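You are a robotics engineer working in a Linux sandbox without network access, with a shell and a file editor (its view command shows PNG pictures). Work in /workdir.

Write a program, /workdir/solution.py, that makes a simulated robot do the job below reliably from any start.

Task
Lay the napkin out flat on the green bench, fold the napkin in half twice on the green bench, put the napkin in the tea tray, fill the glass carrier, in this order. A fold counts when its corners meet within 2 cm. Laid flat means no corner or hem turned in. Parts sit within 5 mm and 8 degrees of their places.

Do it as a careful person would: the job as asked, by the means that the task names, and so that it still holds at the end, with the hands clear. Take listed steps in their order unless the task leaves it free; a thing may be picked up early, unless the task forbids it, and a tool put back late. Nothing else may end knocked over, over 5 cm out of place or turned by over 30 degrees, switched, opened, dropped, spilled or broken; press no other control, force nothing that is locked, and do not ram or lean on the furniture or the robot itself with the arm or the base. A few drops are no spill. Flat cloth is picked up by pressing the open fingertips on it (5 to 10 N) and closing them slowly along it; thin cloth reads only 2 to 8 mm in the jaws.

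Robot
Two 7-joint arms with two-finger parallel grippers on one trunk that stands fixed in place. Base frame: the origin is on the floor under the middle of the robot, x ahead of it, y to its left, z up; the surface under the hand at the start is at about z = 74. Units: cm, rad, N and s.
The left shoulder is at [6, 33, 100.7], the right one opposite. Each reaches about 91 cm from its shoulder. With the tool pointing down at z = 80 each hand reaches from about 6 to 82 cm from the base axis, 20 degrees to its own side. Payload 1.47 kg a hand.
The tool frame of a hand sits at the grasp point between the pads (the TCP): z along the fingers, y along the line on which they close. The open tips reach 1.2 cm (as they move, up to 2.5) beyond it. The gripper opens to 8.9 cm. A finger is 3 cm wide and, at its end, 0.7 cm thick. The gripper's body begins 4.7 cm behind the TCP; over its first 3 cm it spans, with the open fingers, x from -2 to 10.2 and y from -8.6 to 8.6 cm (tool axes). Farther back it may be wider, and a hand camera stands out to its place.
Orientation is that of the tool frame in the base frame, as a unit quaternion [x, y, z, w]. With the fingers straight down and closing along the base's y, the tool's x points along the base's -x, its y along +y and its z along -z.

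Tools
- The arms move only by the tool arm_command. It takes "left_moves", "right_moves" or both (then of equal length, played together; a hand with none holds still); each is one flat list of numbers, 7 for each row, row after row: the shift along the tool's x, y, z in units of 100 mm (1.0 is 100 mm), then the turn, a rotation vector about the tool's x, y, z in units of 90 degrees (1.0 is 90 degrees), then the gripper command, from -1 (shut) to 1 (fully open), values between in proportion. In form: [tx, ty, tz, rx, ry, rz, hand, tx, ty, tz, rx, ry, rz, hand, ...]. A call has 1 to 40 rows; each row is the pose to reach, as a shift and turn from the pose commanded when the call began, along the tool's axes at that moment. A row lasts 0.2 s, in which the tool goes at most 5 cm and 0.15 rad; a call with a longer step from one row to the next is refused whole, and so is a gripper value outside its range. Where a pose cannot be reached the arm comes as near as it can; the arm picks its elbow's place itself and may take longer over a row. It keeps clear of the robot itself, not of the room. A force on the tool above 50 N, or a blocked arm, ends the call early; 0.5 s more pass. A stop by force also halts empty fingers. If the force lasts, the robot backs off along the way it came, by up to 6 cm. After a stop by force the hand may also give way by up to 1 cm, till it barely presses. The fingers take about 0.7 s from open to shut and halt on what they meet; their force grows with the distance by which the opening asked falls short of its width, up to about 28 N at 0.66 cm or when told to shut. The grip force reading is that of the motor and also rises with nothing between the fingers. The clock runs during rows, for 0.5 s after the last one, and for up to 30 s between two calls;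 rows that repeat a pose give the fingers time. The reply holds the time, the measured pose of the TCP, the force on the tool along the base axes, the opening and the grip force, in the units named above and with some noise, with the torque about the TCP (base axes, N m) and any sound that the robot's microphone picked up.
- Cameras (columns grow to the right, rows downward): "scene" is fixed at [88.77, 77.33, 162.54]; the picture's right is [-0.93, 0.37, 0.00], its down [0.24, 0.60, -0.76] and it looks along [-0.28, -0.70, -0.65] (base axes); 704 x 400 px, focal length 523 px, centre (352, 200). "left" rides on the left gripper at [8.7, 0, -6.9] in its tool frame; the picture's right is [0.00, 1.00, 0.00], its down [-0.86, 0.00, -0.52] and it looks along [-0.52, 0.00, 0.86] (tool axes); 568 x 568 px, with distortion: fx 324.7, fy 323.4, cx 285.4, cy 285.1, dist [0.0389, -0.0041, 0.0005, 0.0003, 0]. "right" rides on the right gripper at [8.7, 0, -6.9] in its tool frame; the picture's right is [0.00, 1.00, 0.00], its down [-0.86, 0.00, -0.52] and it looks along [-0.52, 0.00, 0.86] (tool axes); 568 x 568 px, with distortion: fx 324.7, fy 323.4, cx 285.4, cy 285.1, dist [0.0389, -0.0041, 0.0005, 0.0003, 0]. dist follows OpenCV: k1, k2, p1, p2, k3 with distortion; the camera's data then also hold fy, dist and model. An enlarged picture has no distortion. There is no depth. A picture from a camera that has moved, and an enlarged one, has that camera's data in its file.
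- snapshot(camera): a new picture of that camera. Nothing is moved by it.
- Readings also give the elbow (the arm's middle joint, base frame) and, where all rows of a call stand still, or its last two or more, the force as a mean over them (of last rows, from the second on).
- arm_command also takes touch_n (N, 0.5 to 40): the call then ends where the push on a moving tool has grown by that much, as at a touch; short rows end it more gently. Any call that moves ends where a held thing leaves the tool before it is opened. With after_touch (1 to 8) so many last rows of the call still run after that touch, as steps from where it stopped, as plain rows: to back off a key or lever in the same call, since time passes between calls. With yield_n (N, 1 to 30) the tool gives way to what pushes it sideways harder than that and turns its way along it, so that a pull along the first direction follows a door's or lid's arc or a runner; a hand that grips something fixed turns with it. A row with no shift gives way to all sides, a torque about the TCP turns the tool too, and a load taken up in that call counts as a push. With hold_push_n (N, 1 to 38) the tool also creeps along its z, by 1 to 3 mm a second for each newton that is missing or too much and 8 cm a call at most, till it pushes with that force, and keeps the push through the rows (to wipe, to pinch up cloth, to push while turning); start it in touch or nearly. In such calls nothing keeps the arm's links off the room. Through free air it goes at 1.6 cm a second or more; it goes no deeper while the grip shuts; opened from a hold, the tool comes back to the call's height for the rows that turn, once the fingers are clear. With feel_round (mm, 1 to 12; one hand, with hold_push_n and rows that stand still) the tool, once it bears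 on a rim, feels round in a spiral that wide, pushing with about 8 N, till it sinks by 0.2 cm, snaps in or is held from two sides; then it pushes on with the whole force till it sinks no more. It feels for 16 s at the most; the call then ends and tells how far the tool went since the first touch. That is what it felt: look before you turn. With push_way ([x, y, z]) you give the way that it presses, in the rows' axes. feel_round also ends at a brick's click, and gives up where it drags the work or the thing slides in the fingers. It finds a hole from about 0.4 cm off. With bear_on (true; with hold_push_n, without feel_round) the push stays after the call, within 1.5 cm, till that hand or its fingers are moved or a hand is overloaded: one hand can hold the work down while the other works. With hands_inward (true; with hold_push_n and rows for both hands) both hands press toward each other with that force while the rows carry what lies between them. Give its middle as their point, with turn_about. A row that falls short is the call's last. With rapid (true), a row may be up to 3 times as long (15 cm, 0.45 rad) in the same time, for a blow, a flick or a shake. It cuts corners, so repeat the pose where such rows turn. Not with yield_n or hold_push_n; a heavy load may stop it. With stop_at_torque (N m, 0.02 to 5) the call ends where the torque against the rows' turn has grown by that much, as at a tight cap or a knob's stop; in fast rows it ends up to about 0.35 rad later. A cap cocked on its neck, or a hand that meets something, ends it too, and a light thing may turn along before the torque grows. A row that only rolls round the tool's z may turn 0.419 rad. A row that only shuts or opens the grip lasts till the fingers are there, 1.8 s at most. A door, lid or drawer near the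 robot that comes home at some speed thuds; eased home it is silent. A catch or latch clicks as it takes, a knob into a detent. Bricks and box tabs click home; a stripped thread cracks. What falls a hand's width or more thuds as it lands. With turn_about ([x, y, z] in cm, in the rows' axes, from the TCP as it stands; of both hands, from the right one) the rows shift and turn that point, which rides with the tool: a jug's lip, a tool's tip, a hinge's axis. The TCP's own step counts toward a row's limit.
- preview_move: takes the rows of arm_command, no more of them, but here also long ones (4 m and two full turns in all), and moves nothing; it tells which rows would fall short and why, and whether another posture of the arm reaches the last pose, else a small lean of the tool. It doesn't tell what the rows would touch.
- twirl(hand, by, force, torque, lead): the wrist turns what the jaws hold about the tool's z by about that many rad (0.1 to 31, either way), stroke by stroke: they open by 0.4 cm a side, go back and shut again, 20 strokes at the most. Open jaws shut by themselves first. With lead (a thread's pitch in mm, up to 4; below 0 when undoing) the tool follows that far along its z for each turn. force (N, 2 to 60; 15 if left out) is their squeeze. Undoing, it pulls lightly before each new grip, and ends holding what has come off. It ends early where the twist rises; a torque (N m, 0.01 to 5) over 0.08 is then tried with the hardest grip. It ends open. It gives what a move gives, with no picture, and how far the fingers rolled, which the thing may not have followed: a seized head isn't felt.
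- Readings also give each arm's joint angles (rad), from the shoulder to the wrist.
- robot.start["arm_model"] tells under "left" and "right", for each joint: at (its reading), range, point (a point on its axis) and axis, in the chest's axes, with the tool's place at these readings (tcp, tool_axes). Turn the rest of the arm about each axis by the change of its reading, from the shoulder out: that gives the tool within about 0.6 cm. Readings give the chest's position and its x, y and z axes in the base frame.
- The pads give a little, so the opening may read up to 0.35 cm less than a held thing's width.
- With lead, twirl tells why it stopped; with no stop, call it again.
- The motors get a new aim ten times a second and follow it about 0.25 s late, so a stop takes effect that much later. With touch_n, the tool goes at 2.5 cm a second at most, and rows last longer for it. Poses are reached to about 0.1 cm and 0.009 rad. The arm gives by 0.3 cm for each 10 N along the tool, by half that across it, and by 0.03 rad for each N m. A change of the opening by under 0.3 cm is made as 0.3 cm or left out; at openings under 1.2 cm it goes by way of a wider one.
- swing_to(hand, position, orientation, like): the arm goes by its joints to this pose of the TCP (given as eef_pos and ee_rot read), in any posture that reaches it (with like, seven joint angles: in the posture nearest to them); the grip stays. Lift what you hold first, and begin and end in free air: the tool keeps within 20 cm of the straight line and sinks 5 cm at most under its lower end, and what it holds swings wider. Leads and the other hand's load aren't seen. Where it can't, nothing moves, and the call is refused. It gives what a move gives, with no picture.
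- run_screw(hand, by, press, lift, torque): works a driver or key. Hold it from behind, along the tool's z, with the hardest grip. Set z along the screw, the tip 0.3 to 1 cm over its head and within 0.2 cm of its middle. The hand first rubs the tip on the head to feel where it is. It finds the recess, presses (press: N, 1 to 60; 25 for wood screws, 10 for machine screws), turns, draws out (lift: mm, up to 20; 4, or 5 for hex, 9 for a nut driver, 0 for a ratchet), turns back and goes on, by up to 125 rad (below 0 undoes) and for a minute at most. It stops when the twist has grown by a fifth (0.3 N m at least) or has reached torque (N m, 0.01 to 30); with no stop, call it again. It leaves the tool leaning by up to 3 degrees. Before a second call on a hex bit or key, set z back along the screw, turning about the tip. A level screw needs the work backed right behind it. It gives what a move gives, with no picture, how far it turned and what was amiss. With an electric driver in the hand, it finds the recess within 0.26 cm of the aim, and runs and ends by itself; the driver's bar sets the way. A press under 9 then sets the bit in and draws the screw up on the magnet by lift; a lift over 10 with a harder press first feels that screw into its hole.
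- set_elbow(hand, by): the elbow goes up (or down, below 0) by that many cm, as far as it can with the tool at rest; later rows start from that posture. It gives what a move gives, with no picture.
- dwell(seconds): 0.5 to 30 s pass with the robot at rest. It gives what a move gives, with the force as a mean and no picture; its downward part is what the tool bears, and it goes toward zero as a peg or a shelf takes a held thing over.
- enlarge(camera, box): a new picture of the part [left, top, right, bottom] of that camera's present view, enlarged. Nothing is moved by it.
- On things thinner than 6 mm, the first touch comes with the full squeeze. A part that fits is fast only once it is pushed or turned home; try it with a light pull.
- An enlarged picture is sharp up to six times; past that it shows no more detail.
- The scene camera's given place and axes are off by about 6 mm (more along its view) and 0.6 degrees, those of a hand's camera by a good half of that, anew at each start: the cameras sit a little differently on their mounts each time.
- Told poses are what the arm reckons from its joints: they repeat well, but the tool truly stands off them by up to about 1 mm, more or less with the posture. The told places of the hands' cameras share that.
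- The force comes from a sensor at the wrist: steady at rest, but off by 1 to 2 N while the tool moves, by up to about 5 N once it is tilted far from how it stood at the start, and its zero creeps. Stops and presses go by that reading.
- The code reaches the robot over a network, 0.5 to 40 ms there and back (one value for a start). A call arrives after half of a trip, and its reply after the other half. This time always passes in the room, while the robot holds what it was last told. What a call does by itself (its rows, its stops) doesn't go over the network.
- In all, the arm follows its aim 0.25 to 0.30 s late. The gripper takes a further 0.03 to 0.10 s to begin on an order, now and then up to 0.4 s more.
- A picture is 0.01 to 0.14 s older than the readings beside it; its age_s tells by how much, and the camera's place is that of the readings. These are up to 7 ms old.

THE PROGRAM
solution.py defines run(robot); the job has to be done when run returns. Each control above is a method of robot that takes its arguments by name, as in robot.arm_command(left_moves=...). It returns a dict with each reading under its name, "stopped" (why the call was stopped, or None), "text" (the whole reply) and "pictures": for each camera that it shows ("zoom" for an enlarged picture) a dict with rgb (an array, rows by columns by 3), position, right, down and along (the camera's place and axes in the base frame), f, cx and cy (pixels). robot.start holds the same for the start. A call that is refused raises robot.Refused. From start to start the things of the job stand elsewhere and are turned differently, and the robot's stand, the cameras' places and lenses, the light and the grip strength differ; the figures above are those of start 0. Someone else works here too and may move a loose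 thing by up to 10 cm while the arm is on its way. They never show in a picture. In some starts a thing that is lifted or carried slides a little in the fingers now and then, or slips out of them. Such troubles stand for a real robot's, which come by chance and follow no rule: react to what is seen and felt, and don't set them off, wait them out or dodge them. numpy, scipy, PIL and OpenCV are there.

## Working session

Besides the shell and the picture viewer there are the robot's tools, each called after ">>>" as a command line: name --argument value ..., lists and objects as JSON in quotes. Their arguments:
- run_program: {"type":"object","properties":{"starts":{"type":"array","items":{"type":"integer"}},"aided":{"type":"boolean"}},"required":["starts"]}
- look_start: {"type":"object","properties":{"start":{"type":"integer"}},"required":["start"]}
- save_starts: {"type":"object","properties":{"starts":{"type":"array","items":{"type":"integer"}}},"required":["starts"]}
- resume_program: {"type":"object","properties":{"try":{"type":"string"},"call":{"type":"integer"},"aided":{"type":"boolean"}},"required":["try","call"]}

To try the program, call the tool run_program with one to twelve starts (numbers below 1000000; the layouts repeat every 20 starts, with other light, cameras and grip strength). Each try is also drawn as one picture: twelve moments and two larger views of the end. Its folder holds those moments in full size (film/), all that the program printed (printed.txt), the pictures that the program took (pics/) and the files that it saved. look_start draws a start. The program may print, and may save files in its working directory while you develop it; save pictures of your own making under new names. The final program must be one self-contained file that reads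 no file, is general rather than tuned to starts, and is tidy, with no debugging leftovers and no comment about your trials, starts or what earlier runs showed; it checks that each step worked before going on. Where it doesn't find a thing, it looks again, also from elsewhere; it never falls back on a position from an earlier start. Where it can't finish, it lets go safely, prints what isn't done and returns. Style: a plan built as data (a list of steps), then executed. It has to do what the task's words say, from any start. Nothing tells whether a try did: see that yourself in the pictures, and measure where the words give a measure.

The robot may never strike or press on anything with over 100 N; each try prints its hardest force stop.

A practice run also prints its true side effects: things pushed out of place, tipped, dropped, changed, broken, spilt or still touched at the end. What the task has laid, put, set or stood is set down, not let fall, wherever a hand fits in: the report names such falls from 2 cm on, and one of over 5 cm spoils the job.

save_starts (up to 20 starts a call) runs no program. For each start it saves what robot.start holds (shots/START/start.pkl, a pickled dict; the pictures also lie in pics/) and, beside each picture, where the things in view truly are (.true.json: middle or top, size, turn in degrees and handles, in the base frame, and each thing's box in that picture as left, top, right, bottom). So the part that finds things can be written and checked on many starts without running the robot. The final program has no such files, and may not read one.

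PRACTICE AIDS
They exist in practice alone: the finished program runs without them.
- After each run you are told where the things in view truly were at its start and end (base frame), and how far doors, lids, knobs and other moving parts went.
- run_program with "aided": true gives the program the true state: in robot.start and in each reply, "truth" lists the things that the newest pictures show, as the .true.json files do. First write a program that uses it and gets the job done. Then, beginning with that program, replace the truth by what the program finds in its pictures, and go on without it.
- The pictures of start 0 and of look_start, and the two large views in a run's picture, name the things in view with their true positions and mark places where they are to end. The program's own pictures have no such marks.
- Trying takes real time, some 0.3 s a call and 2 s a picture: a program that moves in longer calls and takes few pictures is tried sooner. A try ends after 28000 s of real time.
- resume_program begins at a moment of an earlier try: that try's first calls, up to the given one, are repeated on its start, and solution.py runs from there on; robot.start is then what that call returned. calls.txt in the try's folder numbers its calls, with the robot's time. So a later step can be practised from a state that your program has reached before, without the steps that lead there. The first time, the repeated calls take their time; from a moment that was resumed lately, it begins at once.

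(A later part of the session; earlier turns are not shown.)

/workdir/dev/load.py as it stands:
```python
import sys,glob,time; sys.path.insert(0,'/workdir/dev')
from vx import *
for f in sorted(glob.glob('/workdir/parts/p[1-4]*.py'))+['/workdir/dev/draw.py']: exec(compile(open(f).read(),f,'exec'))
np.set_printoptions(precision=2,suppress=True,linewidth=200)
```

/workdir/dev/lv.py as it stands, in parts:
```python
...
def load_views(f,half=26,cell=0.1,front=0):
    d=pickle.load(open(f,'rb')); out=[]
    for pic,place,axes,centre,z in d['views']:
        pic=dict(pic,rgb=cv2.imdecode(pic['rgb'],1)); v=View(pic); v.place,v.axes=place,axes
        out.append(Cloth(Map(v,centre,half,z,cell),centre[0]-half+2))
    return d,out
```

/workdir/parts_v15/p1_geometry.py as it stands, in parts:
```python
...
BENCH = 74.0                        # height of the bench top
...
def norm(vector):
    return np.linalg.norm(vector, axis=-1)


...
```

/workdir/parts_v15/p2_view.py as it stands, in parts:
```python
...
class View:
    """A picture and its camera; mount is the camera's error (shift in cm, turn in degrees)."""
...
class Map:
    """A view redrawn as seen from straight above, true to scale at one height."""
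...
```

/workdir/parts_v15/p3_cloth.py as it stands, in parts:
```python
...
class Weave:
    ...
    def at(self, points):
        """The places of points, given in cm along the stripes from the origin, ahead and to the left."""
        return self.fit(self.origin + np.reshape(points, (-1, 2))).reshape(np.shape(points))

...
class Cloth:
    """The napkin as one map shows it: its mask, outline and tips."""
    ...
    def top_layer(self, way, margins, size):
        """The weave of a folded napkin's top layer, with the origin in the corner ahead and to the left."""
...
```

```bash
cd /workdir; python3 dev/s2.py '077*' 2>&1 | cut -c1-900 | head -60; cat dev/x24.py
```

```text
077_start141 [[[36.64,]!! [[[45.79,]
 93 MOVED chai glass [59.9, 29.0, 78.0]0 call 45 !! [0.17]107:any kite [0.5]124:hem180 kite [0.43]154:any180 [0.46]181:hem0 [0.5]208:hem0 kite [0.4]239:hem0 [0.6]271:any180 miss[0.23,0.03][0.56]285:hem180 [0.6]293:hem180 [0.97]e0.7 SQ [0.98]e0.6 s0.6 k0.7 SH [1.0]e0.8 s0.8 k-0.3 
 364 FLAT fold1=1.53 fold1=1.3 fold2=1.93 tray=2.06
077_start142 [[[43.5,]!! [[[32.29,]
 76 MOVED chai glass [46.4, 40.5, 78.0]0 call 38 !! [0.17]92:any kite [0.57]108:hem180 !! miss[0.0][0.55]123:hem0 [0.56]135:hem0 [0.96]e1.3 UNR [0.97]e0.9 UNR [0.99]e0.1 SQ [0.99]e0.2 s0.4 k0.7 SH [1.0]e0.0 s0.4 k-0.1 
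 240 FLAT fold1=1.42 !! fold2=4.44 
 357 UNFOLD stack 369:hem0 [0.96]e0.1 SQ [0.99]e0.1 s0.3 k-1.2 SH [0.98]e0.0 s0.3 k0.1 
 436 FLAT fold1=1.3 fold1=2.1 fold2=6.8
077_start143 [[[28.65,]!! [[[36.82,]
 80 MOVED chai glass [58.7, 22.4, 78.0]0 call 38 !! [0.17]97:any kite [0.58]117:hem180 miss[0.0][0.57]130:hem180 [0.97]e0.1 SQ [1.0]e0.1 s0.3 k0.4 
 183 FLAT fold1=0.37 !! fold2=1.53 !! tray=2.06 
 335 UNFOLD stack fold2=2.56 miss[0.03]385:hem0 [0.3]415:any0 [0.85]447:hem180 [0.88]e0.1? SQ [0.98]e0.1 s0.7 k-0.5 
 483 FLAT fold1=0.91 fold1=1.73 !! fold2=4.68
077_start144 [[[30.78,]
 49 FAIL the glass was not gripped [[[32.52,]
 55 FAIL a glass is no longer where it stood [[32.73,]
 118 MOVED chai glass [44.4, 20.6, 78.0]0 call 70 !! [0.17]131:any kite [0.45]148:any180 kite [0.4]175:any180 [0.6]202:hem0 [0.72]230:hem180 [0.97]e0.3 SQ [1.0]e0.1 s0.4 k0.7 SH [0.98]e0.1 s0.3 k-0.3 
 298 FLAT fold1=0.46 fold1=0.46 fold2=3.59
077_start145 [0.17]31:any kite [0.5]48:any180 kite [0.57]62:any180 [0.77]86:hem0 [0.96]e-0.1 SQ [0.98]e0.0 s0.4 k-0.5 
 138 FLAT fold1=1.31 fold2=4.43 
 230 UNFOLD stack miss[0.0]251:hem0 [0.43]279:hem180 miss[0.2,0.08][0.41]295:any180 kite [0.23]310:any180 kite [0.32]322:any180 [0.81]348:hem0 [0.95]e1.7 UNR [0.97]e0.8 SQ [0.98]e0.2 s0.4 k1.5 SH [1.0]e0.1 s0.3 k0.1 
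 433 FLAT fold1=3.44 fold2=3.89
077_start146 [[[38.93,]!! [[[47.7,]
 79 MOVED chai glass [57.7, 11.1, 78.0]0 call 41 !! [0.17]93:any kite [0.46]112:hem180 [0.47]123:any0 [0.45]150:any0 [0.47]176:any0 [0.46]200:any0 [0.46]223:any0 [0.47]235:any0 [0.6]261:any0 [0.6]286:any0 [0.69]314:any0 [0.44]342:hem180 [0.45]352:any180 [0.69]380:hem180 [0.72]391:hem180 [0.87]e0.5? SQ [0.95]e0.0? ASIDE [0.98][0.98]476:hem0 [0.97]e0.2 SQ [0.99]e0.2 s0.3 k-1.5 SH [0.99]e0.1 s0.3 k0.1 
 546 FLAT fold1=2.95 fold2=5.35
077_start147 [[27.89,]
 38 FAIL the glass was not gripped [[[27.86,]
 43 FAIL a glass is no longer where it stood [[[34.37,]
 86 MOVED chai glass [44.4, 17.6, 78.0]0 call 52 !! [[[27.72,]
 110 MOVED chai glass [26.7, -7.2, 78.0]0 call 60 !! 
 124 FAIL a glass slipped from the fingers [[[26.58,]
 170 MOVED chai glass [46.4, 28.9, 78.1]3 call 89 !! [0.17]185:any kite [0.48]206:any180 kite [0.4]220:hem0 [0.42]251:hem180 
 274 MOVED tea tray [42.3, -60.5, 75.1]0 call 139 [0.97]e0.7 SQ [1.0]e-0.1 s0.3 k1.3 SH [0.98]e0.1 s0.3 k0.1 
 320 FLAT fold1=0.55 fold1=0.55 fold2=2.53
077_start148 [[[36.25,]!! [[[26.61,]
 80 MOVED chai glass [46.8, 32.4, 78.0]0 call 39 !! 
 98 MOVED glass carrier [52.7, 9.3, 80.7]0 call 45 [0.17]112:any kite [0.42]131:hem-2 [0.95]e2.6 UNR [0.97]e0.2 SQ [1.0]e0.2 s0.3 k-0.7 SH [0.99]e0.0 s0.3 k0.3 
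 218 FLAT fold1=0.45 fold1=0.77 fold1=1.42 !! fold2=5.6 
 366 UNFOLD stack 379:hem-2 miss[0.09][0.28]392:hem178 [0.65]422:any-2 [0.66]448:hem178 [0.97]e0.0 SQ [0.99]e-0.1 s0.3 k1.4 SH [0.99]e0.1 s0.3 k0.3 
 516 FLAT fold1=1.58 fold2=3.07
077_start149 [[37.64,]!! [[[25.77,]
 97 MOVED chai glass [47.9, 26.8, 78.0]0 call 51 !! 
 115 MOVED glass carrier [51.5, 5.1, 80.7]0 call 57 [0.17][0.17]139:any kite [0.46]156:hem180 [0.48]167:hem180 miss[0.24,0.0]!! [0.45]185:any0 !! kite !! [0.26]196:any kite [0.43]214:hem0 [0.43]223:hem0 miss[0.0,0.15][0.42]238:hem0 kite [0.36]267:any180 !! kite [0.18]281:any kite [0.38]298:any180 [0.53]332:any180 [0.47]357:any180 [0.48]370:any180 [0.54]399:hem0 miss[0.0][0.53]413:hem0 miss[0.0][0.5]426:hem0 [0.71][0.71]458:hem180 [0.91]487:hem0 !! [0.4]516:any0 [0.92]540:hem180 [0.94]e0.3 SQ [0.96]e0.2 s0.4 k3.7 SH 
 580 FAIL the napkin did not come to lie flat 
077_start150 [[[41.92,]!! [[[32.36,]
 76 MOVED chai glass [46.5, 38.6, 78.0]0 call 38 !! 
 95 MOVED glass carrier [57.4, 14.0, 80.7]0 call 44 [0.17]107:any kite [0.45]125:any0 kite [0.32]135:any0 [0.4]162:hem180 !! kite [0.36][0.36]203:any180 [0.42]234:hem0 [0.43]243:any0 [0.84]267:hem180 [0.87]279:hem180 [0.86]308:hem0 [0.86]336:hem0 [0.94]e2.2 UNR [0.99]e0.4 SQ [0.99]e0.6 s0.6 k0.8 SH [0.99]e0.8 s0.8 k0.1 
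 417 FLAT fold1=0.93 fold1=0.97 fold2=3.26
077_start151 [[[48.11,]!! [[[36.36,]
 74 MOVED chai glass [60.7, 22.4, 78.0]1 call 37 !! 
 94 MOVED glass carrier [63.8, 10.0, 80.7]0 call 43 [0.17]104:any kite [0.54]122:any180 kite [0.39]133:any180 [0.79]158:hem180 [0.81]187:hem0 [0.89]e2.0? UNR [0.9]e0.8? SQ [0.97]e0.2 s0.5 k-1.3 SH [0.99]e0.2 s0.5 k0.1 
 269 FLAT fold1=0.63 fold2=4.69 
 376 UNFOLD stack 389:hem0 [0.47]421:any0 [0.56]452:any0 [0.56]478:any0 [0.55]503:any0 [0.53]528:any0 [0.57]539:any0 [0.6]
 568 FAIL the napkin did not come to lie flat 
077_start152 [[46.93,]!! [[[47.04,]
 95 MOVED chai glass [47.2, 33.1, 78.0]0 call 47 !! 
 115 MOVED glass carrier [61.0, 14.0, 80.7]0 call 53 [0.17]126:any kite [0.53]144:hem180 [0.99]e0.1 SQ [1.0]e0.1 s0.3 k0.5 
 198 FLAT fold1=0.81 fold2=4.53 
 322 UNFOLD stack 334:hem0 [0.95]e1.2 UNR [0.97]e0.6 SQ [1.0]e-0.1 s0.3 k-0.3 
 399 FLAT fold1=0.92 fold1=1.32 fold1=1.42 fold2=3.24
MARG={143:[2.89,0.46]}
V=dict(first=7.0,G=8.9,at_fold=2.4,at_hems=1.8,alternate=False,lead=0.1,trail=45)
def ratchet(F,holds):
    arms=F.arms; fi=F.fingers
    down=fi.touch_down({h:k.pose for h,k in holds.items()},0.25)
    arms.move(*({h:holds[h].raking(p,p.grip-share*V['first']) for h,p in down.items()} for share in (0,0,0,0.2,0.4,0.6,0.8,1,1)),hold_push_n=9)
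    trace_gaps('   stroke1 %s'%[(arms.width(h),arms.force(h)[2]) for h in holds])
    for hands in ([['right'],['left']] if V['alternate'] else [HANDS]):
        arms.move({h:arms.pose(h).raised(1.2) for h in hands})
        arms.move({**{h:holds[h].pose.raised(1.2) for h in hands},'rows':3},{**{h:holds[h].pose.raised(0.1) for h in hands},'step':0.5})
        trace_gaps('   reopened %s'%[(arms.width(h),arms.force(h)[2]) for h in holds])
    down={h:arms.pose(h) for h in holds}
    arms.move(*({h:holds[h].raking(p,between(p.grip,1.8,share)) for h,p in down.items()} for share in (0,0,0,0.1,0.2,0.3,0.45,0.6,0.8,1,1)),hold_push_n=9)
    trace_gaps("   gathered %s" % [(arms.width(h), arms.force(h)[2]) for h in holds])
    arms.move({hand: arms.pose(hand).raised(0.5 + 0.03 * arms.force(hand)[2]) for hand in holds})
    arms.move({hand: arms.pose(hand).but(grip=0.0).over(0.4) for hand in holds})
    trace_gaps("   shut %s" % [arms.width(h) for h in holds])
    shot(arms,'right','shut'); shot(arms,'left','shut')
    return fi.still_held(holds)
def run(robot):
    global GATHER,LEAD
    v=int(os.getcwd().split('start')[-1])
    arms,b=restore(robot); S=Spreader(arms,b); F=Folder(arms,b,S)
    C=own(); order=[(C[:,:2]-C[:,:2].mean(0))@np.array(w) for w in ((0,1),(0,-1))]
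    trace('EXP',V,'shift1: 0 shift2: 0')
    F.folds=1; F.ahead=0.0; F.margins=np.array(MARG[v]); F.look()
    GATHER=V['G']; Hold.pleat=property(lambda s:(s.pose.grip+V['first']-1.2)/2)
    F.fingers.gather=lambda holds:ratchet(F,holds)
    F.fold_again(); F.look()
```

```bash
cd /workdir; cat > dev/f6.py <<'EOF'
import sys,re,glob,numpy as np,ast
np.set_printoptions(precision=1,suppress=True,linewidth=200,floatmode='fixed',sign=' ')
def C_of(l):
    m=re.search(r'\[\[.*?\]\]',l); return np.array(ast.literal_eval(m.group(0)))
for d in sorted(sum([glob.glob(g) for g in sys.argv[1:]],[])):
    o=None
    for l in open(d+'/log.txt'):
        w=l.split()
        if len(w)<2: continue
        if w[1]=='FLAT':
            C=C_of(l)[:,:2]; C=C-C.mean(0); o=[(C@v).argmax() for v in ((1,1),(-1,1),(-1,-1),(1,-1))]; n=0; st={}
        if o is None: continue
        if w[1]=='sides': n+=1
        if w[1] in('hung','landed','shut','gathered') and 'pairs' in l: st[w[1]]=C_of(l[l.index('call'):])[o]
        if w[1]=='hung' and w[2]=='way': way=float(w[3])
        if w[1]=='fold2' and 'pairs' in l and n:
            st['end']=C_of(l[l.index('call'):])[o]
            u=np.array([np.cos(np.radians(way+180)),np.sin(np.radians(way+180)),0]); v=np.array([u[1],-u[0],0]); z=np.array([0,0,-1])
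            out=[]
            for k in('hung','landed','end'):
                P=st[k]-st[k][0]
                out.append('%s across %s along %s'%(k,(P@v)[1:],(P@(z if k=='hung' else u))[1:]))
            print(d[5:],n,*out,'splay',((st['hung']-st['hung'][0])@u)[1:]); o=None
EOF
python3 dev/f6.py 'runs/077*'
```

```text
077_start141 1 hung across [ 0.1 -0.5 -0.2] along [ 2.1  0.4  0.7] landed across [-0.3 -1.5 -0.9] along [ 1.6  0.0 -0.2] end across [-0.1 -1.3 -0.8] along [ 1.7  0.4  0.1] splay [-1.1 -2.4 -3.6]
077_start142 1 hung across [ 1.5 -1.5 -0.1] along [ 0.3  1.7  0.0] landed across [ 1.0 -3.1 -1.6] along [ 0.1  1.5 -0.6] end across [ 1.0 -3.2 -1.7] along [ 0.2  1.5 -0.5] splay [-2.2 -2.3 -3.7]
077_start142 2 hung across [-1.3 -0.4 -0.1] along [ 0.5 -0.7 -2.4] landed across [-1.3 -0.6 -1.8] along [ 0.4 -3.0 -7.1] end across [-1.2  0.5 -1.2] along [ 0.3 -2.7 -6.5] splay [-1.6 -4.9 -5.9]
077_start143 1 hung across [ 0.9  0.9 -0.1] along [ 0.2 -0.1 -0.2] landed across [ 0.8 -0.4 -0.5] along [ 0.1 -0.0 -1.1] end across [ 0.8 -0.4 -0.5] along [ 0.0 -0.0 -0.8] splay [-0.7 -1.8 -2.4]
077_start143 2 hung across [-0.8 -3.6 -1.9] along [ 0.2  2.6 -0.1] landed across [-1.1 -4.3 -2.2] along [ 0.2  2.0 -1.2] end across [-1.1 -3.7 -1.9] along [ 0.4  2.7 -0.6] splay [-1.3 -2.0 -2.9]
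077_start144 1 hung across [-1.1 -0.1  0.8] along [ 2.4  1.8  1.7] landed across [-1.2 -0.0  1.2] along [ 2.2  0.3 -0.5] end across [-0.8  0.1  1.2] along [ 2.2  0.3 -0.7] splay [-0.3 -4.5 -4.7]
077_start145 1 hung across [-2.7 -0.3  0.0] along [ 1.6  1.7 -0.8] landed across [-3.2 -1.3 -0.5] along [ 1.6  1.3 -1.3] end across [-3.2 -0.3  0.5] along [ 1.7  1.9 -0.7] splay [ 0.4 -1.0 -0.9]
077_start145 1 hung across [-1.0 -3.0 -0.3] along [ 0.9 -0.2  1.4] landed across [-0.8 -2.8  0.9] along [ 0.6 -2.1 -1.3] end across [-0.4 -2.9  0.9] along [ 0.9 -1.8 -1.6] splay [ 0.7 -0.8 -2.7]
077_start146 1 hung across [ 2.1  3.8  4.1] along [-0.1  3.3  1.5] landed across [ 1.3  1.9  3.3] along [-0.1  3.7  0.9] end across [ 1.7  2.3  3.6] along [-0.2  4.7  1.3] splay [-1.9 -4.7 -2.8]
077_start147 1 hung across [-0.6 -0.5 -0.8] along [ 1.6 -0.3 -0.2] landed across [-0.8 -1.2 -0.8] along [ 1.6 -0.5 -1.1] end across [-0.6 -1.1 -0.7] along [ 1.6 -0.3 -0.9] splay [-0.4 -2.4 -2.7]
077_start148 3 hung across [-2.5  1.7  2.0] along [ 2.3  2.3  0.5] landed across [-2.6  1.8  2.4] along [ 2.3  2.4  0.0] end across [-2.5  2.0  2.6] along [ 2.2  2.2 -0.1] splay [-0.0  0.6 -1.4]
077_start148 1 hung across [-0.7  2.2  1.7] along [ 1.9 -0.2 -0.1] landed across [-1.0  0.8  0.4] along [ 2.1 -0.4 -0.8] end across [-1.1  0.4  0.0] along [ 2.3 -0.1 -0.5] splay [ 0.2 -1.2 -1.5]
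077_start150 1 hung across [-1.1  0.3  0.3] along [ 1.7 -0.3 -0.1] landed across [-0.4  0.4  0.5] along [ 1.8 -0.3 -0.9] end across [-0.4  1.1  1.1] along [ 2.4  0.2 -0.4] splay [ 0.2 -1.4 -2.6]
077_start151 1 hung across [-1.5  2.1  2.3] along [ 0.5  1.3 -0.4] landed across [-1.7  1.5  2.1] along [ 0.5  1.2 -1.3] end across [-1.6  2.5  3.0] along [ 0.4  1.7 -0.4] splay [-0.1 -1.9 -2.6]
077_start152 1 hung across [ 1.0 -1.8 -0.5] along [ 0.3  1.1 -0.5] landed across [ 0.8 -3.9 -1.4] along [ 0.2 -0.8 -1.0] end across [ 1.0 -3.5 -1.0] along [ 0.2 -0.3 -0.7] splay [-0.3 -2.6 -3.0]
077_start152 3 hung across [-1.7  0.9  0.8] along [ 0.2  0.0 -1.8] landed across [-1.6  0.3  0.3] along [ 0.4 -0.7 -2.3] end across [-1.5  0.4  0.6] along [ 0.3 -0.2 -2.1] splay [-0.2 -3.7 -3.5]
```

```bash
cd /workdir; cat parts/p5_arms.py | sed -n 130,345p; cat dev/rs.py | cut -c1-300; grep -n "gathered\|shut\|hung\|landed" runs/077_start143/log.txt | cut -c1-200 | head; awk '$1>=115 && $1<=132' runs/077_start143/moves.txt | cut -c1-220
```

```text
def arm_points(hand, pose):
    """Points along the middle of the wrist and the forearm, with the elbow up."""
    wrist = wrist_of(hand, pose)
    stem = pose.place - np.arange(16, 29, 3)[:, None] * pose.axes[:, 2]
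    return np.vstack([stem, np.linspace(wrist, elbow_of(hand, wrist), 12)])


def gap_between(poses):
    """The least distance between the two arms."""
    parts = [[(hand_points(poses[hand]), 0.3), (arm_points(hand, poses[hand]), 5.0)] for hand in HANDS]
    return min(cKDTree(a).query(b)[0].min() - ra - rb for (a, ra), (b, rb) in itertools.product(*parts))


def leant_apart(poses):
    """Poses with the wrists leant to their own sides, as far as is needed to keep the arms apart."""
    for extra in range(0, 36, 4):
        leant = {hand: leant_to_reach(hand, pose.but(lean_y=pose.lean_y - extra * SIDE[hand]))
                 for hand, pose in poses.items()}
        if len(poses) < 2 or gap_between(leant) > 6:
            break
    return leant


def distance_from(posts, points):
    """The least distance of points from upright cylinders, given as rows (x, y, radius, top)."""
    points = points[:, None]
    beside, above = norm(points[..., :2] - posts[:, :2]) - posts[:, 2], points[..., 2] - posts[:, 3]
    outside = np.hypot(np.maximum(beside, 0), np.maximum(above, 0))
    return (outside + np.minimum(np.maximum(beside, above), 0)).min(initial=99.0)


def clearance(pose, posts):
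    return distance_from(posts, hand_points(pose))


# ---------------------------------------------------------------- moving the arms
class Arms:
    """Moves both arms through poses and keeps their newest readings."""

    def __init__(self, robot):
        self.robot, self.reading = robot, robot.start
        self.grip = {hand: self.width(hand) if robot.start[hand + "_gripper_force"] < 8 else 0.0
                     for hand in HANDS}
        self.mounts = {hand: np.zeros(6) for hand in HANDS}
        self.aside = {"left": 36.0, "right": -45.0}     # y at which an idle hand waits

    def width(self, hand):
        return self.reading[hand + "_gripper_width"]

    def holds(self, hand):
        """Whether a hand is shut on something."""
        return self.grip[hand] == 0 and self.width(hand) > 0.07

    def force(self, hand):
        return np.array(self.reading[hand + "_wrist_force"])

    def pose(self, hand):
        place = np.array(self.reading[hand + "_eef_pos"], float)
        axes = Rotation.from_quat(self.reading[hand + "_ee_rot"]).as_matrix()
        lean = axes[:2, 2] / np.sinc(np.arccos(np.clip(-axes[2, 2], -1, 1)) / np.pi) * 180 / np.pi
        yaw = -heading((Pose(0, 0, 0, 0, *lean).axes.T @ axes)[:2, 0])
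        roll = np.degrees(self.reading[hand + "_joint angles"][6]) * SIDE[hand]
        rough = bearing(hand, place[:2]) + 180 + roll
        return Pose(*place, rough + wrap(yaw - rough), *lean, self.grip[hand])

    def look(self, hand):
        return View(self.robot.snapshot(camera=hand)["pictures"][hand], self.mounts[hand])

    def move(self, *stops, step=4.5, fast=False, **options):
        """Go through stops, each a dict of poses by hand, with "step" for its own cm per row.

        Returns why the move was stopped, or None.
        """
        now = {hand: self.pose(hand).numbers for hand in HANDS if any(hand in stop for stop in stops)}
        rows = []
        for stop in stops:
            goal = {hand: stop[hand].numbers if hand in stop else now[hand] for hand in now}
            count = stop.get("rows", 1)
            for hand in now:
                change = goal[hand] - now[hand]
                count = max(count, math.ceil(norm(change[:3]) / stop.get("step", 9.0 if fast else step)),
                            math.ceil(norm(change[3:6]) / (20 if fast else 7.5)))
            rows += [{hand: Pose(*(now[hand] + (goal[hand] - now[hand]) * (k + 1) / count)) for hand in now}
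                     for k in range(count)]
            now = goal
        while rows:
            count = 1
            while count < min(len(rows), 40) and all(
                    np.abs(pose.numbers - rows[0][hand].numbers)[3:6].sum() < 150
                    for hand, pose in rows[count].items()):
                count += 1
            part, rows = rows[:count], rows[count:]
            moves = {hand + "_moves": [number for row in part for number in self.row(hand, row[hand])]
                     for hand in now}
            try:
                self.reading = self.robot.arm_command(**moves, **options, **({"rapid": True} if fast else {}))
            except self.robot.Refused as refusal:
                trace("refused", refusal)  # DBG
                return str(refusal)
            trace_move(self, part[-1])  # DBG
            self.grip.update({hand: pose.grip for hand, pose in part[-1].items()})
            if self.reading["stopped"]:
                return self.reading["stopped"]
            if "out of reach" in self.reading["text"]:
                return "out of reach"
        return None

    def row(self, hand, goal):
        """A pose as a row of arm_command."""
        now = self.pose(hand)
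        turn = Rotation.from_matrix(now.axes.T @ goal.axes).as_rotvec()
        numbers = [*((goal.place - now.place) @ now.axes / 10), *(turn / (np.pi / 2)),
                   np.clip(2 * goal.grip / OPEN - 1, -1, 1)]
        return [float(number) for number in numbers]

    def arrived(self, poses, slack=0.5):
        return all(norm(self.pose(hand).place - pose.place) < slack
                   and norm((self.pose(hand).numbers - pose.numbers)[3:6]) < 4 for hand, pose in poses.items())

    def untwist(self, hand):
        """Swing an arm whose joints have drifted back to the posture with the elbow straight up."""
        joints = self.reading[hand + "_joint angles"]
        if self.holds(hand) or abs(joints[2]) < 0.7 and abs(joints[4]) < 1.4 and joints[5] > 0:
            return
        pose, side = self.pose(hand), SIDE[hand]
        way = bearing(hand, pose.xy)
        pose = pose.but(z=max(pose.z, CLEAR + 4), yaw=np.clip(pose.yaw, way + 40, way + 320))
        pose = leant_to_reach(hand, pose)
        like = np.radians([-side * way, 0, 0, 120, 0, 70, side * (pose.yaw - way - 180)])
        try:
            self.reading = self.robot.swing_to(hand=hand, position=pose.place.tolist(), like=like.tolist(),
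                                               orientation=Rotation.from_matrix(pose.axes).as_quat().tolist())
            trace_move(self, {hand: pose})  # DBG
        except self.robot.Refused as refusal:
            trace("refused swing", refusal)  # DBG
            return

    def raise_elbows(self):
        """Bring up an elbow that has swung aside, toward the other arm."""
        for hand in HANDS:
            upright = elbow_of(hand, wrist_of(hand, self.pose(hand)))
            if SIDE[hand] * (upright - self.reading[hand + "_elbow"])[1] > 9:
                trace("   elbow", hand, upright, self.reading[hand + "_elbow"])  # DBG
                with contextlib.suppress(self.robot.Refused):
                    self.reading = self.robot.set_elbow(hand=hand, by=20)
                trace("   elbow now", self.reading[hand + "_elbow"], self.reading["time_s"])  # DBG

    def least_gap(self, *stops):
        """The least distance between the arms on the way through stops."""
        now, gaps = {hand: self.pose(hand) for hand in HANDS}, []
        for stop in stops:
            goal = {**now, **stop}
            gaps += [gap_between({hand: Pose(*between(now[hand].numbers, goal[hand].numbers, share))
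                                  for hand in HANDS}) for share in np.linspace(0, 1, 7)[1:]]
            now = goal
        return min(gaps)

    def route(self, poses):
        """Stops that lead to poses and keep the arms apart, by a bow to the side if need be; or None."""
        now = {hand: self.pose(hand) for hand in HANDS}
        need = min(5.0, gap_between(now), max(1.5, gap_between({**now, **poses}))) - 0.5
        for bow in (0, 8, 16):
            wide = [{hand: leant_to_reach(hand, ends[hand].but(y=ends[hand].y + bow * SIDE[hand]))
                     for hand in poses} for ends in (now, poses)]
            stops = wide * bool(bow) + [poses]
            if self.least_gap(*stops) > need:
                return stops
        trace("   no route", self.least_gap(poses), need)  # DBG
        return None

    def withdraw(self):
        """Raise both hands, after drawing the left one out from under the right arm if it is there."""
        self.raise_elbows()
        left, right = (self.pose(hand) for hand in HANDS)

        def stops(aside):
            drawn = {"left": left.but(y=left.y + aside, z=left.z + aside / 4), "right": right.raised(aside / 2)}
            return drawn, {hand: leant_to_reach(hand, pose.but(z=CLEAR)) for hand, pose in drawn.items()}

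        self.move(*max(map(stops, (0, 8, 16, 24)), key=lambda way: min(4.0, self.least_gap(*way))), step=4.0)

    def park(self, hand):
        """Take a hand to the side, out of the other hand's way."""
        pose = Pose(38, self.aside[hand], CLEAR + 8, np.clip(self.pose(hand).yaw, 60, 270), grip=self.grip[hand])
        if norm(self.pose(hand).place - pose.place) > 2:
            self.travel({hand: pose}, make_way=False)

    def travel(self, poses, make_way=True):
        """Take hands to poses, over everything on the bench. Returns whether they got there."""
        high = poses
        if any(pose.z < CLEAR for pose in poses.values()):
            high = leant_apart({hand: pose.but(z=max(pose.z, CLEAR)) for hand, pose in poses.items()})
        for _ in range(2):
            low = {hand: self.pose(hand) for hand in poses if self.pose(hand).z < CLEAR - 0.5}
            if low:
                self.move(leant_apart({hand: pose.but(z=CLEAR) for hand, pose in low.items()}), fast=True)
            for hand in HANDS:
                if make_way and hand not in poses and not self.holds(hand) and self.least_gap(high, poses) < 12:
                    self.park(hand)
            for hand in poses:
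                self.untwist(hand)
            self.raise_elbows()
            stops = self.route(high)
            if stops is None:
                return False
            if high != poses:
                stops += [high, {**poses, "step": 5.0}]
            if self.move(*stops, fast=True) is None and self.arrived(poses):
                return True
        return False


STOCK={143: [-0.14, 0.15, -0.65, -0.16, 0.1, 0.03, -0.17, -0.37, -0.13, 0.08, 0.11, -0.38, 0.03, 41.88, -53.64, 5.16, 52.0, 7.28, 4.88, 36.76, 4.69, 28.49, 3.25, 39.44, 14.66, 27.86, 12.71, 19.14], 144: [0.28, -0.14, 0.21, -0.22, -0.04, 0.12, 0.51, -0.34, 0.93, -0.18, -0.25, 0.14, 0.05, 48.76, -57.6

import os
def ticket():
    for i in range(999):
        try: os.close(os.open('/tmp/ticket_%d'%i,os.O_CREAT|os.O_EXCL)); return i
        except FileExistsError: pass
def restore(robot):
    robot=Spy(robot); arms=Arms(robot); b=Bench(arms); n=np.array(STOCK[int(os.getcwd().split('start')[-1])])
    arms.mounts={'left':n[:6],'right':n[6:12]}; b.tray=n[13:16]; b.carrier=n[16:19]; b.glasses=list(n[19:27].reshape(4,2)); b.front=n[-1]; b.known=True
    b.napkin=np.array(truth()[0]['centre'][:2]); arms.aside['right']=b.tray[1]-4
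    return arms,b
def shot(arms,hand,tag):
    save(np.ascontiguousarray(arms.look(hand).picture['rgb'][...,::-1]),'s_'+tag)
def zoom(arms,tag,at,half=60):
    c=View(arms.robot.snapshot(camera='scene')['pictures']['scene']).pixels(at).astype(int)
    im=arms.robot.enlarge(camera='scene',box=[int(v) for v in (c[0]-half,c[1]-half,c[0]+half,c[1]+half)])['pictures']['zoom']['rgb']
    save(np.ascontiguousarray(im[...,::-1]),'s_'+tag)
34:143 hung call 70 truth [[45.5, -7.9, 106.0], [48.7, -36.1, 104.7], [51.0, -32.4, 76.8], [48.1, -1.5, 81.0]] 0.13 107.7
55:207 hung way 180 call 105 [[56.8, -2.7, 76.7], [57.4, -36.1, 76.6], [58.4, -36.5, 76.7], [57.9, -2.8, 76.8]] 0.07 93.2 pairs [1.08 1.11 33.84]
56:213 landed call 106 [[49.8, -2.8, 74.2], [49.8, -36.2, 74.1], [49.9, -36.5, 74.3], [49.7, -2.7, 74.3]] 0.5 75.8 pairs [0.17 0.37 33.8]
61:235 gathered [(1.73, 9.4), (1.67, 9.2)] call 119 [[49.8, -5.2, 74.2], [50.5, -33.6, 74.1], [50.8, -33.7, 74.2], [49.5, -5.2, 74.3]] 0.43 77.0 pairs [0.32 0.33 28.53]
63:237 shut [0.24, 0.27] call 121 [[49.7, -5.5, 74.2], [50.1, -33.4, 74.1], [50.3, -33.5, 74.3], [49.3, -5.6, 74.3]] 0.41 77.4 pairs [0.3 0.42 28.01]
64:240 hung way -90 call 123 [[49.2, -3.8, 76.0], [49.2, -4.9, 76.3], [48.2, -5.5, 76.4], [48.3, -3.1, 76.2]] 0.06 93.1 pairs [1.14 1.16 2.41]
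65:245 landed call 124 [[49.7, -12.6, 74.1], [48.5, -12.7, 74.1], [48.4, -13.8, 74.1], [48.9, -12.7, 74.3]] 0.23 77.6 pairs [0.45 0.83 1.77]
70:289 gathered [(1.67, 14.0)] call 147 [[50.8, -12.8, 74.1], [49.5, -12.7, 74.1], [49.4, -13.6, 74.1], [50.0, -12.8, 74.3]] 0.18 78.3 pairs [0.55 0.82 1.61]
71:296 shut [0.71] call 149 [[50.7, -13.3, 74.1], [49.5, -13.2, 74.1], [49.3, -14.1, 74.1], [49.6, -13.3, 74.3]] 0.17 78.8 pairs [0.24 0.88 1.61]
73:304 landed [0.3 -0.3 2.9] call 152 [[51.0, -45.3, 74.5], [49.8, -45.4, 74.5], [50.2, -47.2, 74.5], [49.2, -44.9, 74.6]] 0.16 79.4 pairs [0.79 1.2 2.51]
116 227.2 real 579 l [ 38.2  35.8 102.   87.7   0.2   0.1] w2.96 F[-0.4, -0.3, -0.5] J[ -4 -31  -1 136  -1  74 -97] 
117 230.2 real 582 l [ 35.3 -20.1  81.7   2.   27.8   0.8] w6.77 F[-0.1, -0.6, -0.1] J[ 39  37  35 101 -62  55 -70] r [ 49.1 -19.7  81.4 178.7  -0.3  -0.2] w6.77 F[0.1, 0.2, 0.2] J[ 18  11  -1 132   0  38  18] 
118 231.5 real 587 l [ 35.3 -20.2  76.6   1.3  28.5   0.9] w6.8 F[-0.1, -0.2, 3.5] J[ 42  43  32 100 -67  52 -65] r [ 49.3 -19.7  76.2 178.7  -0.   -0.1] w6.77 F[0.2, 0.0, 0.7] J[ 20  18  -3 132   2  30  17] 
119 234.7 real 603 l [ 35.6 -20.3  77.1   1.4  28.4   0.8] w1.73 F[-0.4, 1.3, 9.4] J[ 42  43  32 100 -67  52 -66] r [ 49.6 -19.6  76.7 178.6   0.6   0.2] w1.67 F[-0.5, -0.5, 9.2] J[ 20  18  -3 132   2  30  17] 
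120 235.7 real 608 l [ 35.6 -20.1  77.2   1.4  28.1   0.9] w1.63 F[-0.6, -0.7, 0.0] J[ 41  42  32 100 -66  52 -66] r [ 49.4 -19.6  77.  178.6   0.3   0.2] w1.67 F[0.2, 0.0, 0.5] J[ 20  17  -3 133   2  30  17] stopped in 
121 237.1 real 616 l [ 35.6 -20.2  77.2   1.4  28.1   0.8] w0.24 F[-0.6, -0.3, 2.4] J[ 41  42  32 100 -67  52 -66] r [ 49.3 -19.6  76.9 178.6   0.3   0.2] w0.27 F[0.5, -0.2, -0.1] J[ 20  17  -3 133   2  30  17] 
122 239.5 real 632 l [35.  -3.7 92.9 -0.4 28.1 -0.1] w0.24 F[3.9, -0.6, 0.1] J[ 19  -8  40 136 -31  39 -98] r [ 49.1  -3.8  92.8 176.3  -0.2   0. ] w0.27 F[-4.3, -0.3, -0.1] J[ 30  12   4 109  -1  59  38] 
124 245.2 real 673 l [ 35.1 -27.   77.6  -0.5  28.2  -0.6] w0.24 F[5.8, 0.0, 4.6] J[ 48  52  32  84 -65  58 -72] r [ 49.3 -28.6  76.6 176.8  -0.2  44.8] w0.31 F[-7.1, 0.9, 1.3] J[ -8  25  -4 127  57  58 -54] 
125 249.4 real 703 l [ 34.6 -30.8  77.   -0.9  27.7  -0.1] w2.99 F[-0.6, 0.7, 5.9] J[ 54  59  31  70 -63  62 -76] r [ 49.5 -30.9  77.  176.2   0.4   0.4] w2.99 F[0.1, 0.0, 0.5] J[ 20  15 -16 136   9  29  -1] 
126 250.5 real 707 l [ 34.8 -30.6  81.6  -0.7  27.7  -0.3] w2.99 F[-0.8, -0.7, 0.1] J[ 52  55  34  71 -62  65 -78] r [ 49.2 -30.8  81.8 176.2   0.1  -0.5] w2.99 F[0.5, 0.3, 0.7] J[ 21   8 -18 136   3  37   5] 
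127 252.9 real 710 l [34.8 -6.5 93.9 -0.6 27.8 -0.3] w2.99 F[-0.2, -0.3, -0.5] J[ 19  -3  43 130 -33  43 -96] r [ 49.3 -30.8  94.  176.2  -0.   -0.3] w2.99 F[0.2, 0.0, 0.2] J[ 21  -5 -18 127  -2  58   9] 
128 254.4 real 712 l [34.9 -6.6 98.  -0.6 27.8 -0.3] w2.99 F[-0.6, -0.4, -0.3] J[  45   -6   17  126  -31   49 -100] 
129 256.8 real 714 l [ 38.1  36.1 102.   59.7  -0.1  -0.1] w2.99 F[-0.7, -0.5, -0.4] J[  23  -34  -23  136  -13   76 -113] 
130 258.7 real 716 r [ 45.5 -12.6  97.   90.1   0.1 -16. ] w8.84 F[0.3, -0.3, 0.3] J[ 31   2   3 114 -14  74 129] 
132 260.9 real 722 r [ 45.5 -23.   97.  234.3  -0.1   9.7] w8.84 F[-0.5, 0.6, 0.7] J[ 35 -14 -24 131   5  60 -45] 
```

```bash
cd /workdir; ls dev; for f in dev/x1[0-9].py dev/x2[0-2].py; do echo "== $f: $(grep -m3 -n 'V=\|EXP.update\|VAR' $f | cut -c1-330)"; done
```

```text
a8.py
a9.py
b8.py
build.py
c8.py
chain.py
dbg.py
draw.py
e1.py
e2.py
e3.py
e4.py
e5.py
e6.py
e7.py
ed.py
exp.py
f1.py
f2.py
f3.py
f4.py
f5.py
f6.py
f9.py
g1.py
g2.py
g3.py
g4.py
g5.py
g6.py
g7.py
g8.py
g9.py
h9.py
k1.py
k2.py
last.sh
load.py
lv.py
mkrs.py
mm.py
mock.py
mont.py
opt.py
opt2.py
pick.py
pick2.py
r0.py
r1.py
r10.py
r11.py
r2.py
r20.py
r3.py
r4.py
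r4lib.py
r5.py
r6.py
r7.py
r8.py
r9.py
room.py
rs.py
s2.py
s91.py
sheet.py
short.py
ss.py
stock.py
t1.py
t10.py
t11.py
t12.py
t13.py
t14.py
t2.py
t3.py
t4.py
t5.py
t6.py
t7.py
t8.py
t9.py
u1.py
vx.py
x1.py
x10.py
x2.py
x20.py
x21.py
x22.py
x23.py
x24.py
x3.py
x4.py
x5.py
x6.py
x7.py
x8.py
x9.py
xl.py
xlib.py
xm.py
== dev/x10.py: 9:            EXP.update(hem2=rnd.choice([0.8,1.4]),push2=rnd.choice([8,10]),aside3=rnd.choice([1.0,2.5])); trace('EXP',EXP)
== dev/x20.py: 3:    EXP.update([dict(h3=(8,7,5.2),look=lambda:zoom(arms,'rim',arms.pose('right').place-(0,0,4),70)),dict(h3=(7,6,4.6),aside3=1.5)][ticket()%2]); trace(EXP)
== dev/x21.py: 9:            EXP.update(shift1=rnd.choice([0.3,0.6]),shift2=rnd.choice([-0.15,0.1,0.35]),dskew=rnd.choice([-0.6,0,0.6]),aside3=rnd.choice([1.2,3.0]),open3=rnd.choice([8.3,8.9])); trace('EXP',EXP)
== dev/x22.py: 10:            LEAD=(0.25,rnd.choice([-0.15,0.1])); EXP.update(shift1=LEAD[0],shift2=LEAD[1]); trace('EXP',EXP)
```

```bash
cd /workdir; cat dev/lv.py; sed -n 1,40p dev/g8.py; ls runs/077_start143 runs/077_start143/pics | head -120 | tr '\n' ' '; cat parts/p1_geometry.py | head -45; cat parts/p2_view.py
```

```text
exec(open('/workdir/dev/load.py').read())
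import pickle
def trace(*a): pass
def load_views(f,half=26,cell=0.1,front=0):
    d=pickle.load(open(f,'rb')); out=[]
    for pic,place,axes,centre,z in d['views']:
        pic=dict(pic,rgb=cv2.imdecode(pic['rgb'],1)); v=View(pic); v.place,v.axes=place,axes
        out.append(Cloth(Map(v,centre,half,z,cell),centre[0]-half+2))
    return d,out
exec(open('/workdir/dev/lv.py').read())
np.set_printoptions(precision=1,suppress=True,linewidth=200,floatmode='fixed',sign=' ')
rows=[]
for run in sorted(glob.glob('/workdir/runs/07[467]*')):
    fs=sorted(glob.glob(run+'/views*.pkl'))
    for a,b in zip(fs,fs[1:]):
        if not(a.endswith('strip.pkl') and b.endswith('stack.pkl')): continue
        d,cs=load_views(a,24); C=d['own'][:,:2]; way=d['way']+180; m=d.get('margins'); S=np.array([16.4,33.5]); e=pickle.load(open(b,'rb')); E=e['own'][:,:2]
        # labels from the FLAT line
        L=[l for l in open(run+'/log.txt') if ' FLAT ' in l and float(l.split()[0])<d['t']][-1]
        F=np.array(eval(L[L.index('[['):]))[:,:2]; F=F-F.mean(0); o=[(F@v).argmax() for v in ((1,1),(-1,1),(-1,-1),(1,-1))]
        C,E=C[o],E[o]
        if m is None:
            c=[(sum(norm(C-w.at(p)).min() for p in ((0,0),(0,-33.5))),m) for m in itertools.product((0.46,2.89),repeat=2) for c in cs[:1] if (w:=c.top_layer(way,np.array(m),S))]
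            m=np.array(min(c)[1]) if c else np.array([.46,.46])
        W=[w for c in cs if (w:=c.top_layer(way,m,S))]
        if not W: continue
        at=lambda p:np.mean([w.at(np.array(p,float)) for w in W],0)
        M=-16.75; ul=heading(at((-1.8,M))-at((-14.5,M)))
        vl=np.mean([heading(at((u,M+3.4))-at((u,M-3.4))) for u in (-1.8,-8,-14.5)])
        vg=np.mean([heading(at((u,-1))-at((u,-32.5))) for u in (-1.8,-8,-14.5)])
        ug=np.mean([heading(at((-1.8,v))-at((-14.5,v))) for v in np.linspace(-2,-31.5,8)])
        bend=np.mean([heading(at((u,-1))-at((u,M)))-heading(at((u,M))-at((u,-32.5))) for u in (-1.8,-8,-14.5)])
        ax=unit(e['way']+np.array([180,90])); P=(E-E[0])@ax.T
        s=((C[1]-C[0])[1]+(C[2]-C[3])[1])/2
        print(a[14:-10],'local,global,mean,ul,bend,s',np.array([vl-ul-90,vg-ul-90,vg-ug-90,ul-wrap(way),bend,s]),'b,d',P[3],'gap %.1f'%norm(E[:,None]-E).max())
        rows.append([vl-ul-90,vg-ul-90,vg-ug-90,ul-wrap(way),bend,s,*P[3]])
R=np.array(rows); R=R[np.abs(R[:,6]+0.6)<2.2]; np.set_printoptions(precision=2)
print(len(R),np.corrcoef(R.T)[-1],R.std(0),R.mean(0))
for k in range(3):
    A=np.c_[R[:,k],np.ones(len(R))]; c=np.linalg.lstsq(A,R[:,7],rcond=None)[0]; print(k,c,(R[:,7]-A@c).std())
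runs/077_start143: calls.txt d01_top.jpg d02_aim.jpg d03_top.jpg d04_aim.jpg d05_top.jpg d06_aim.jpg d07_top.jpg d08_top.jpg d09_both.jpg d10_both.jpg d11_both.jpg d12_both.jpg d13_fold1.jpg d14_both.jpg d15_both.jpg d16_fold2.jpg d17_both.jpg d18_both.jpg d19_tray.jpg d20_both.jpg d21_both.jpg d22_fold2.jpg d23_top.jpg d24_aim.jpg d25_aim.jpg d26_top.jpg d27_top.jpg d28_top.jpg d29_both.jpg d30_both.jpg d31_both.jpg d32_both.jpg d33_fold1.jpg d34_both.jpg d35_both.jpg d36_fold1.jpg d37_both.jpg d38_both.jpg d39_fold2.jpg film film.png log.txt moves.txt pics printed.txt solution.py views01_strip.pkl views02_stack.pkl views03_tray.pkl views04_stack.pkl views05_strip.pkl views06_strip.pkl views07_stack.pkl  runs/077_start143/pics: 000_left.json 000_left.png 000_right.json 000_right.png 000_scene.json 000_scene.png 002_left.json 002_left.png 004_left.json 004_left.png 010_left.json 010_left.png 013_right.json 013_right.png 015_right.json 015_right.png 020_right.json 020_right.png 027_left.json 027_left.png 041_left.json 041_left.png 056_right.json 056_right.png 060_right.json 060_right.png 070_left.json 070_left.png 073_left.json 073_left.png 081_left.json 081_left.png 084_left.json 084_left.png 101_right.json 101_right.png 117_right.json 117_right.png 119_right.json 119_right.png 124_right.json 124_right.png 139_right.json 139_right.png 142_right.json 142_right.png 161_right.json 161_right.png 164_right.json 164_right.png 191_right.json 191_right.png 194_right.json 194_right.png 218_right.json 218_right.png 222_right.json 222_right.png 252_right.json 252_right.png 254_left.json 254_left.png 255_right.json """Lay a napkin flat, fold it twice, put it in the tea tray and fill the glass carrier.

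Lengths are in cm and angles in degrees, all in the robot's base frame.
"""
import contextlib
import itertools
import math
from dataclasses import dataclass, replace
from functools import cached_property

import cv2
import numpy as np
from scipy import ndimage, optimize
from scipy.interpolate import RBFInterpolator
from scipy.spatial import cKDTree
from scipy.spatial.transform import Rotation

# ---------------------------------------------------------------- sizes
BENCH = 74.0                        # height of the bench top
NAPKIN = 33.5                       # side of the napkin
CHECK, STRIPE = 3.35, 0.92          # period of its checks, width of a stripe
TRAY_HALF, TRAY_BASE, TRAY_ROUND = 12.4, 12.0, 1.8      # half widths, corner radius
TRAY_RIM, TRAY_FLOOR = BENCH + 2.2, BENCH + 0.4
GLASS_RADIUS, GLASS_RIM = 2.7, BENCH + 8.0
RING_RADIUS, RING_OFFSET, RING_HEIGHT = 2.76, 5.2, BENCH + 4.55
WIRE, FLOOR_RADIUS, HANDLE_TOP = 0.16, 3.0, BENCH + 13.3

SHOULDER = {"left": np.array([6.0, 33.0, 100.7]), "right": np.array([6.0, -33.0, 100.7])}
HANDS = tuple(SHOULDER)
SIDE = {"left": 1, "right": -1}
CLEAR = BENCH + 20.0                # a hand travels over everything at this height
OPEN = 8.9                          # widest opening of the jaws
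CAMERA = np.array([8.7, 0.0, -6.9])  # place of a hand's camera in its tool frame


class Failure(Exception):
    """A step could not be done."""


class Moved(Failure):
    """Something is no longer where it was last seen."""


# ---------------------------------------------------------------- geometry
def unit(angle):
# ---------------------------------------------------------------- pictures
class View:
    """A picture and its camera; mount is the camera's error (shift in cm, turn in degrees)."""

    def __init__(self, picture, mount=np.zeros(6)):
        self.picture = picture
        told = np.array([picture["right"], picture["down"], picture["along"]], float)
        self.place = np.array(picture["position"], float) + mount[:3] @ told
        self.axes = Rotation.from_rotvec(mount[3:], degrees=True).as_matrix() @ told

    def pixels(self, points):
        """Where points of the room show in the picture (column, row)."""
        picture = self.picture
        local = (points - self.place) @ self.axes.T
        depth = np.maximum(local[..., 2], 0.1)
        x, y = local[..., 0] / depth, local[..., 1] / depth
        if picture.get("dist") is not None:
            k1, k2, p1, p2, k3 = picture["dist"]
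            r2 = np.minimum(x * x + y * y, 3.0)
            gain = 1 + r2 * (k1 + r2 * (k2 + r2 * k3))
            x, y = (x * gain + 2 * p1 * x * y + p2 * (r2 + 2 * x * x),
                    y * gain + p1 * (r2 + 2 * y * y) + 2 * p2 * x * y)
        return np.stack([x * picture["f"] + picture["cx"],
                         y * picture.get("fy", picture["f"]) + picture["cy"]], -1)


class Map:
    """A view redrawn as seen from straight above, true to scale at one height."""

    def __init__(self, view, centre, half, z=BENCH, cell=0.1):
        self.view, self.z, self.cell = view, z, cell
        self.origin = np.asarray(centre, float) - half
        steps = np.arange(0, 2 * half, cell)
        self.grid = self.origin + np.stack(np.meshgrid(steps, steps), -1)
        pixels = view.pixels(at_height(self.grid, z)).astype(np.float32)
        rgb = view.picture["rgb"].astype(np.float32)
        self.seen = ((pixels > 1) & (pixels < np.array(rgb.shape[1::-1]) - 2)).all(-1)
        rgb = cv2.remap(cv2.GaussianBlur(rgb, (0, 0), 0.6), pixels[..., 0], pixels[..., 1],
                        cv2.INTER_LINEAR, borderMode=cv2.BORDER_REPLICATE)
        self.rgb = rgb  # DBG
        logs = np.log(rgb + 4)
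        red, blue = logs[..., 0] - logs[..., 1], logs[..., 2] - logs[..., 1]
        green = self.seen & (0.65 * red + 0.35 * blue < -0.04) & (blue < 0.12) & (rgb[..., 1] > 50)
        if green.mean() < 0.01:
            green = np.ones_like(green)
        # Colours are taken relative to the bench, which cancels the light and the colour cast.
        self.red, self.blue = red - np.median(red[green]), blue - np.median(blue[green])
        self.pale = 0.65 * self.red + 0.35 * self.blue      # the same in sun and in shade
        self.light = logs[..., 1] - np.median(logs[..., 1][green])

    def sample(self, image, xy):
        index = np.moveaxis((np.asarray(xy) - self.origin) / self.cell, -1, 0)[::-1]
        return ndimage.map_coordinates(image, index, np.float32, order=1, mode="nearest")

    def lifted(self, xy, z):
        """Where points at height z show in this map, and by what factor they are enlarged."""
        eye = self.view.place
        scale = (eye[2] - self.z) / (eye[2] - z)
        return eye[:2] + (xy - eye[:2]) * scale, scale

    def blur(self, image, size):
        return cv2.GaussianBlur(image.astype(np.float32), (0, 0), size / self.cell)

    def distance(self, mask):
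        """Distance of every cell from the mask."""
        return cv2.distanceTransform((~mask).astype(np.uint8), cv2.DIST_L2, 5) * self.cell

    def outline(self, mask):
        """The outer edge of a mask, anticlockwise, with a point every millimetre."""
        contours, _ = cv2.findContours(mask.astype(np.uint8), cv2.RETR_EXTERNAL,
                                       cv2.CHAIN_APPROX_NONE)
        contour = max(contours, key=cv2.contourArea)
        if cv2.contourArea(contour, oriented=True) < 0:
            contour = contour[::-1]
        points = ndimage.gaussian_filter1d(contour[:, 0] * self.cell, 1.2, axis=0, mode="wrap")
        points = np.vstack([points, points[:1]]) + self.origin
        length = np.r_[0, np.cumsum(norm(np.diff(points, axis=0)))]
        even = np.arange(0, length[-1], 0.1)
        return np.stack([np.interp(even, length, column) for column in points.T], -1)


def largest_patch(mask, weight):
    """The connected part of the mask that holds the most weight, with its holes filled."""
    labels, count = ndimage.label(mask)
    if count == 0:
        return mask
    sums = ndimage.sum(weight, labels, np.arange(1, count + 1))
    return ndimage.binary_fill_holes(labels == 1 + np.argmax(sums))
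```

```bash
cd /workdir; cat > dev/w1.py <<'EOF'
exec(open('/workdir/dev/lv.py').read())
import json
from PIL import Image
np.set_printoptions(precision=2,suppress=True,linewidth=200)
out=[]
for run in sorted(glob.glob('/workdir/runs/077*')):
    for a in sorted(glob.glob(run+'/views*strip.pkl')):
        d=pickle.load(open(a,'rb'))
        pics=sorted(glob.glob(run+'/pics/*_right.json'))
        # find the two pictures before the strip's
        P=[json.load(open(p)) for p in pics]
        pos=np.array(d['views'][0][0]['position'])
        k=[i for i,p in enumerate(P) if norm(np.array(p['position'])-pos)<1e-3]
        if not k: print('no pic',a, P[0].keys()); continue
        k=k[0]; ws=[]
        # mount from the stored view
        pic0,place,axes,centre,z=d['views'][0]; told=np.array([pic0['right'],pic0['down'],pic0['along']],float)
        mount=np.r_[(place-pic0['position'])@told.T,Rotation.from_matrix(axes@np.linalg.inv(told)).as_rotvec(degrees=True)]
        for j in (k-2,k-1):
            pic=dict(P[j],rgb=np.array(Image.open(pics[j][:-4]+'png').convert('RGB')))
            c=Cloth(Map(View(pic,mount),centre+(8,0),27,BENCH+0.2),centre[0]-12)
            if c.found and c.weave: ws.append(c.weave)
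        if len(ws)<2: continue
        g=np.stack(np.meshgrid(np.linspace(-15,15,11),np.linspace(-15,15,11),indexing='ij'),-1).reshape(-1,2)
        flat=np.mean([w.at(g) for w in ws],0); m=ws[0].margins
        d,cs=load_views(a,24); W=[w for c in cs if (w:=c.top_layer(d['way']+180,d['margins'],np.array([16.4,33.5])))]
        h=g[g[:,0]>1]; strip=np.mean([w.at(h-16.75) for w in W],0) if W else None
        out.append((a[14:-10],m,g,flat,h,strip)); print(a,m)
pickle.dump(out,open('/workdir/viz/w1.pkl','wb'))
EOF
time python3 dev/w1.py
```

```text
/workdir/runs/077_start141/views01_strip.pkl [2.89 0.46]
/workdir/runs/077_start142/views01_strip.pkl [2.89 0.46]
/workdir/runs/077_start142/views03_strip.pkl [0.46 0.46]
/workdir/runs/077_start143/views01_strip.pkl [2.89 0.46]
/workdir/runs/077_start143/views05_strip.pkl [0.46 0.46]
/workdir/runs/077_start144/views01_strip.pkl [2.89 0.46]
/workdir/runs/077_start145/views01_strip.pkl [2.89 2.89]
/workdir/runs/077_start145/views03_strip.pkl [0.46 2.89]
/workdir/runs/077_start146/views01_strip.pkl [2.89 2.89]
/workdir/runs/077_start147/views01_strip.pkl [2.89 0.46]
/workdir/runs/077_start148/views01_strip.pkl [2.89 2.89]
/workdir/runs/077_start148/views05_strip.pkl [0.46 2.89]
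/workdir/runs/077_start150/views01_strip.pkl [0.46 2.89]
/workdir/runs/077_start151/views01_strip.pkl [2.89 2.89]
/workdir/runs/077_start152/views01_strip.pkl [2.89 0.46]
/workdir/runs/077_start152/views03_strip.pkl [0.46 0.46]
real	0m7.594s
user	0m7.017s
sys	0m0.542s
```

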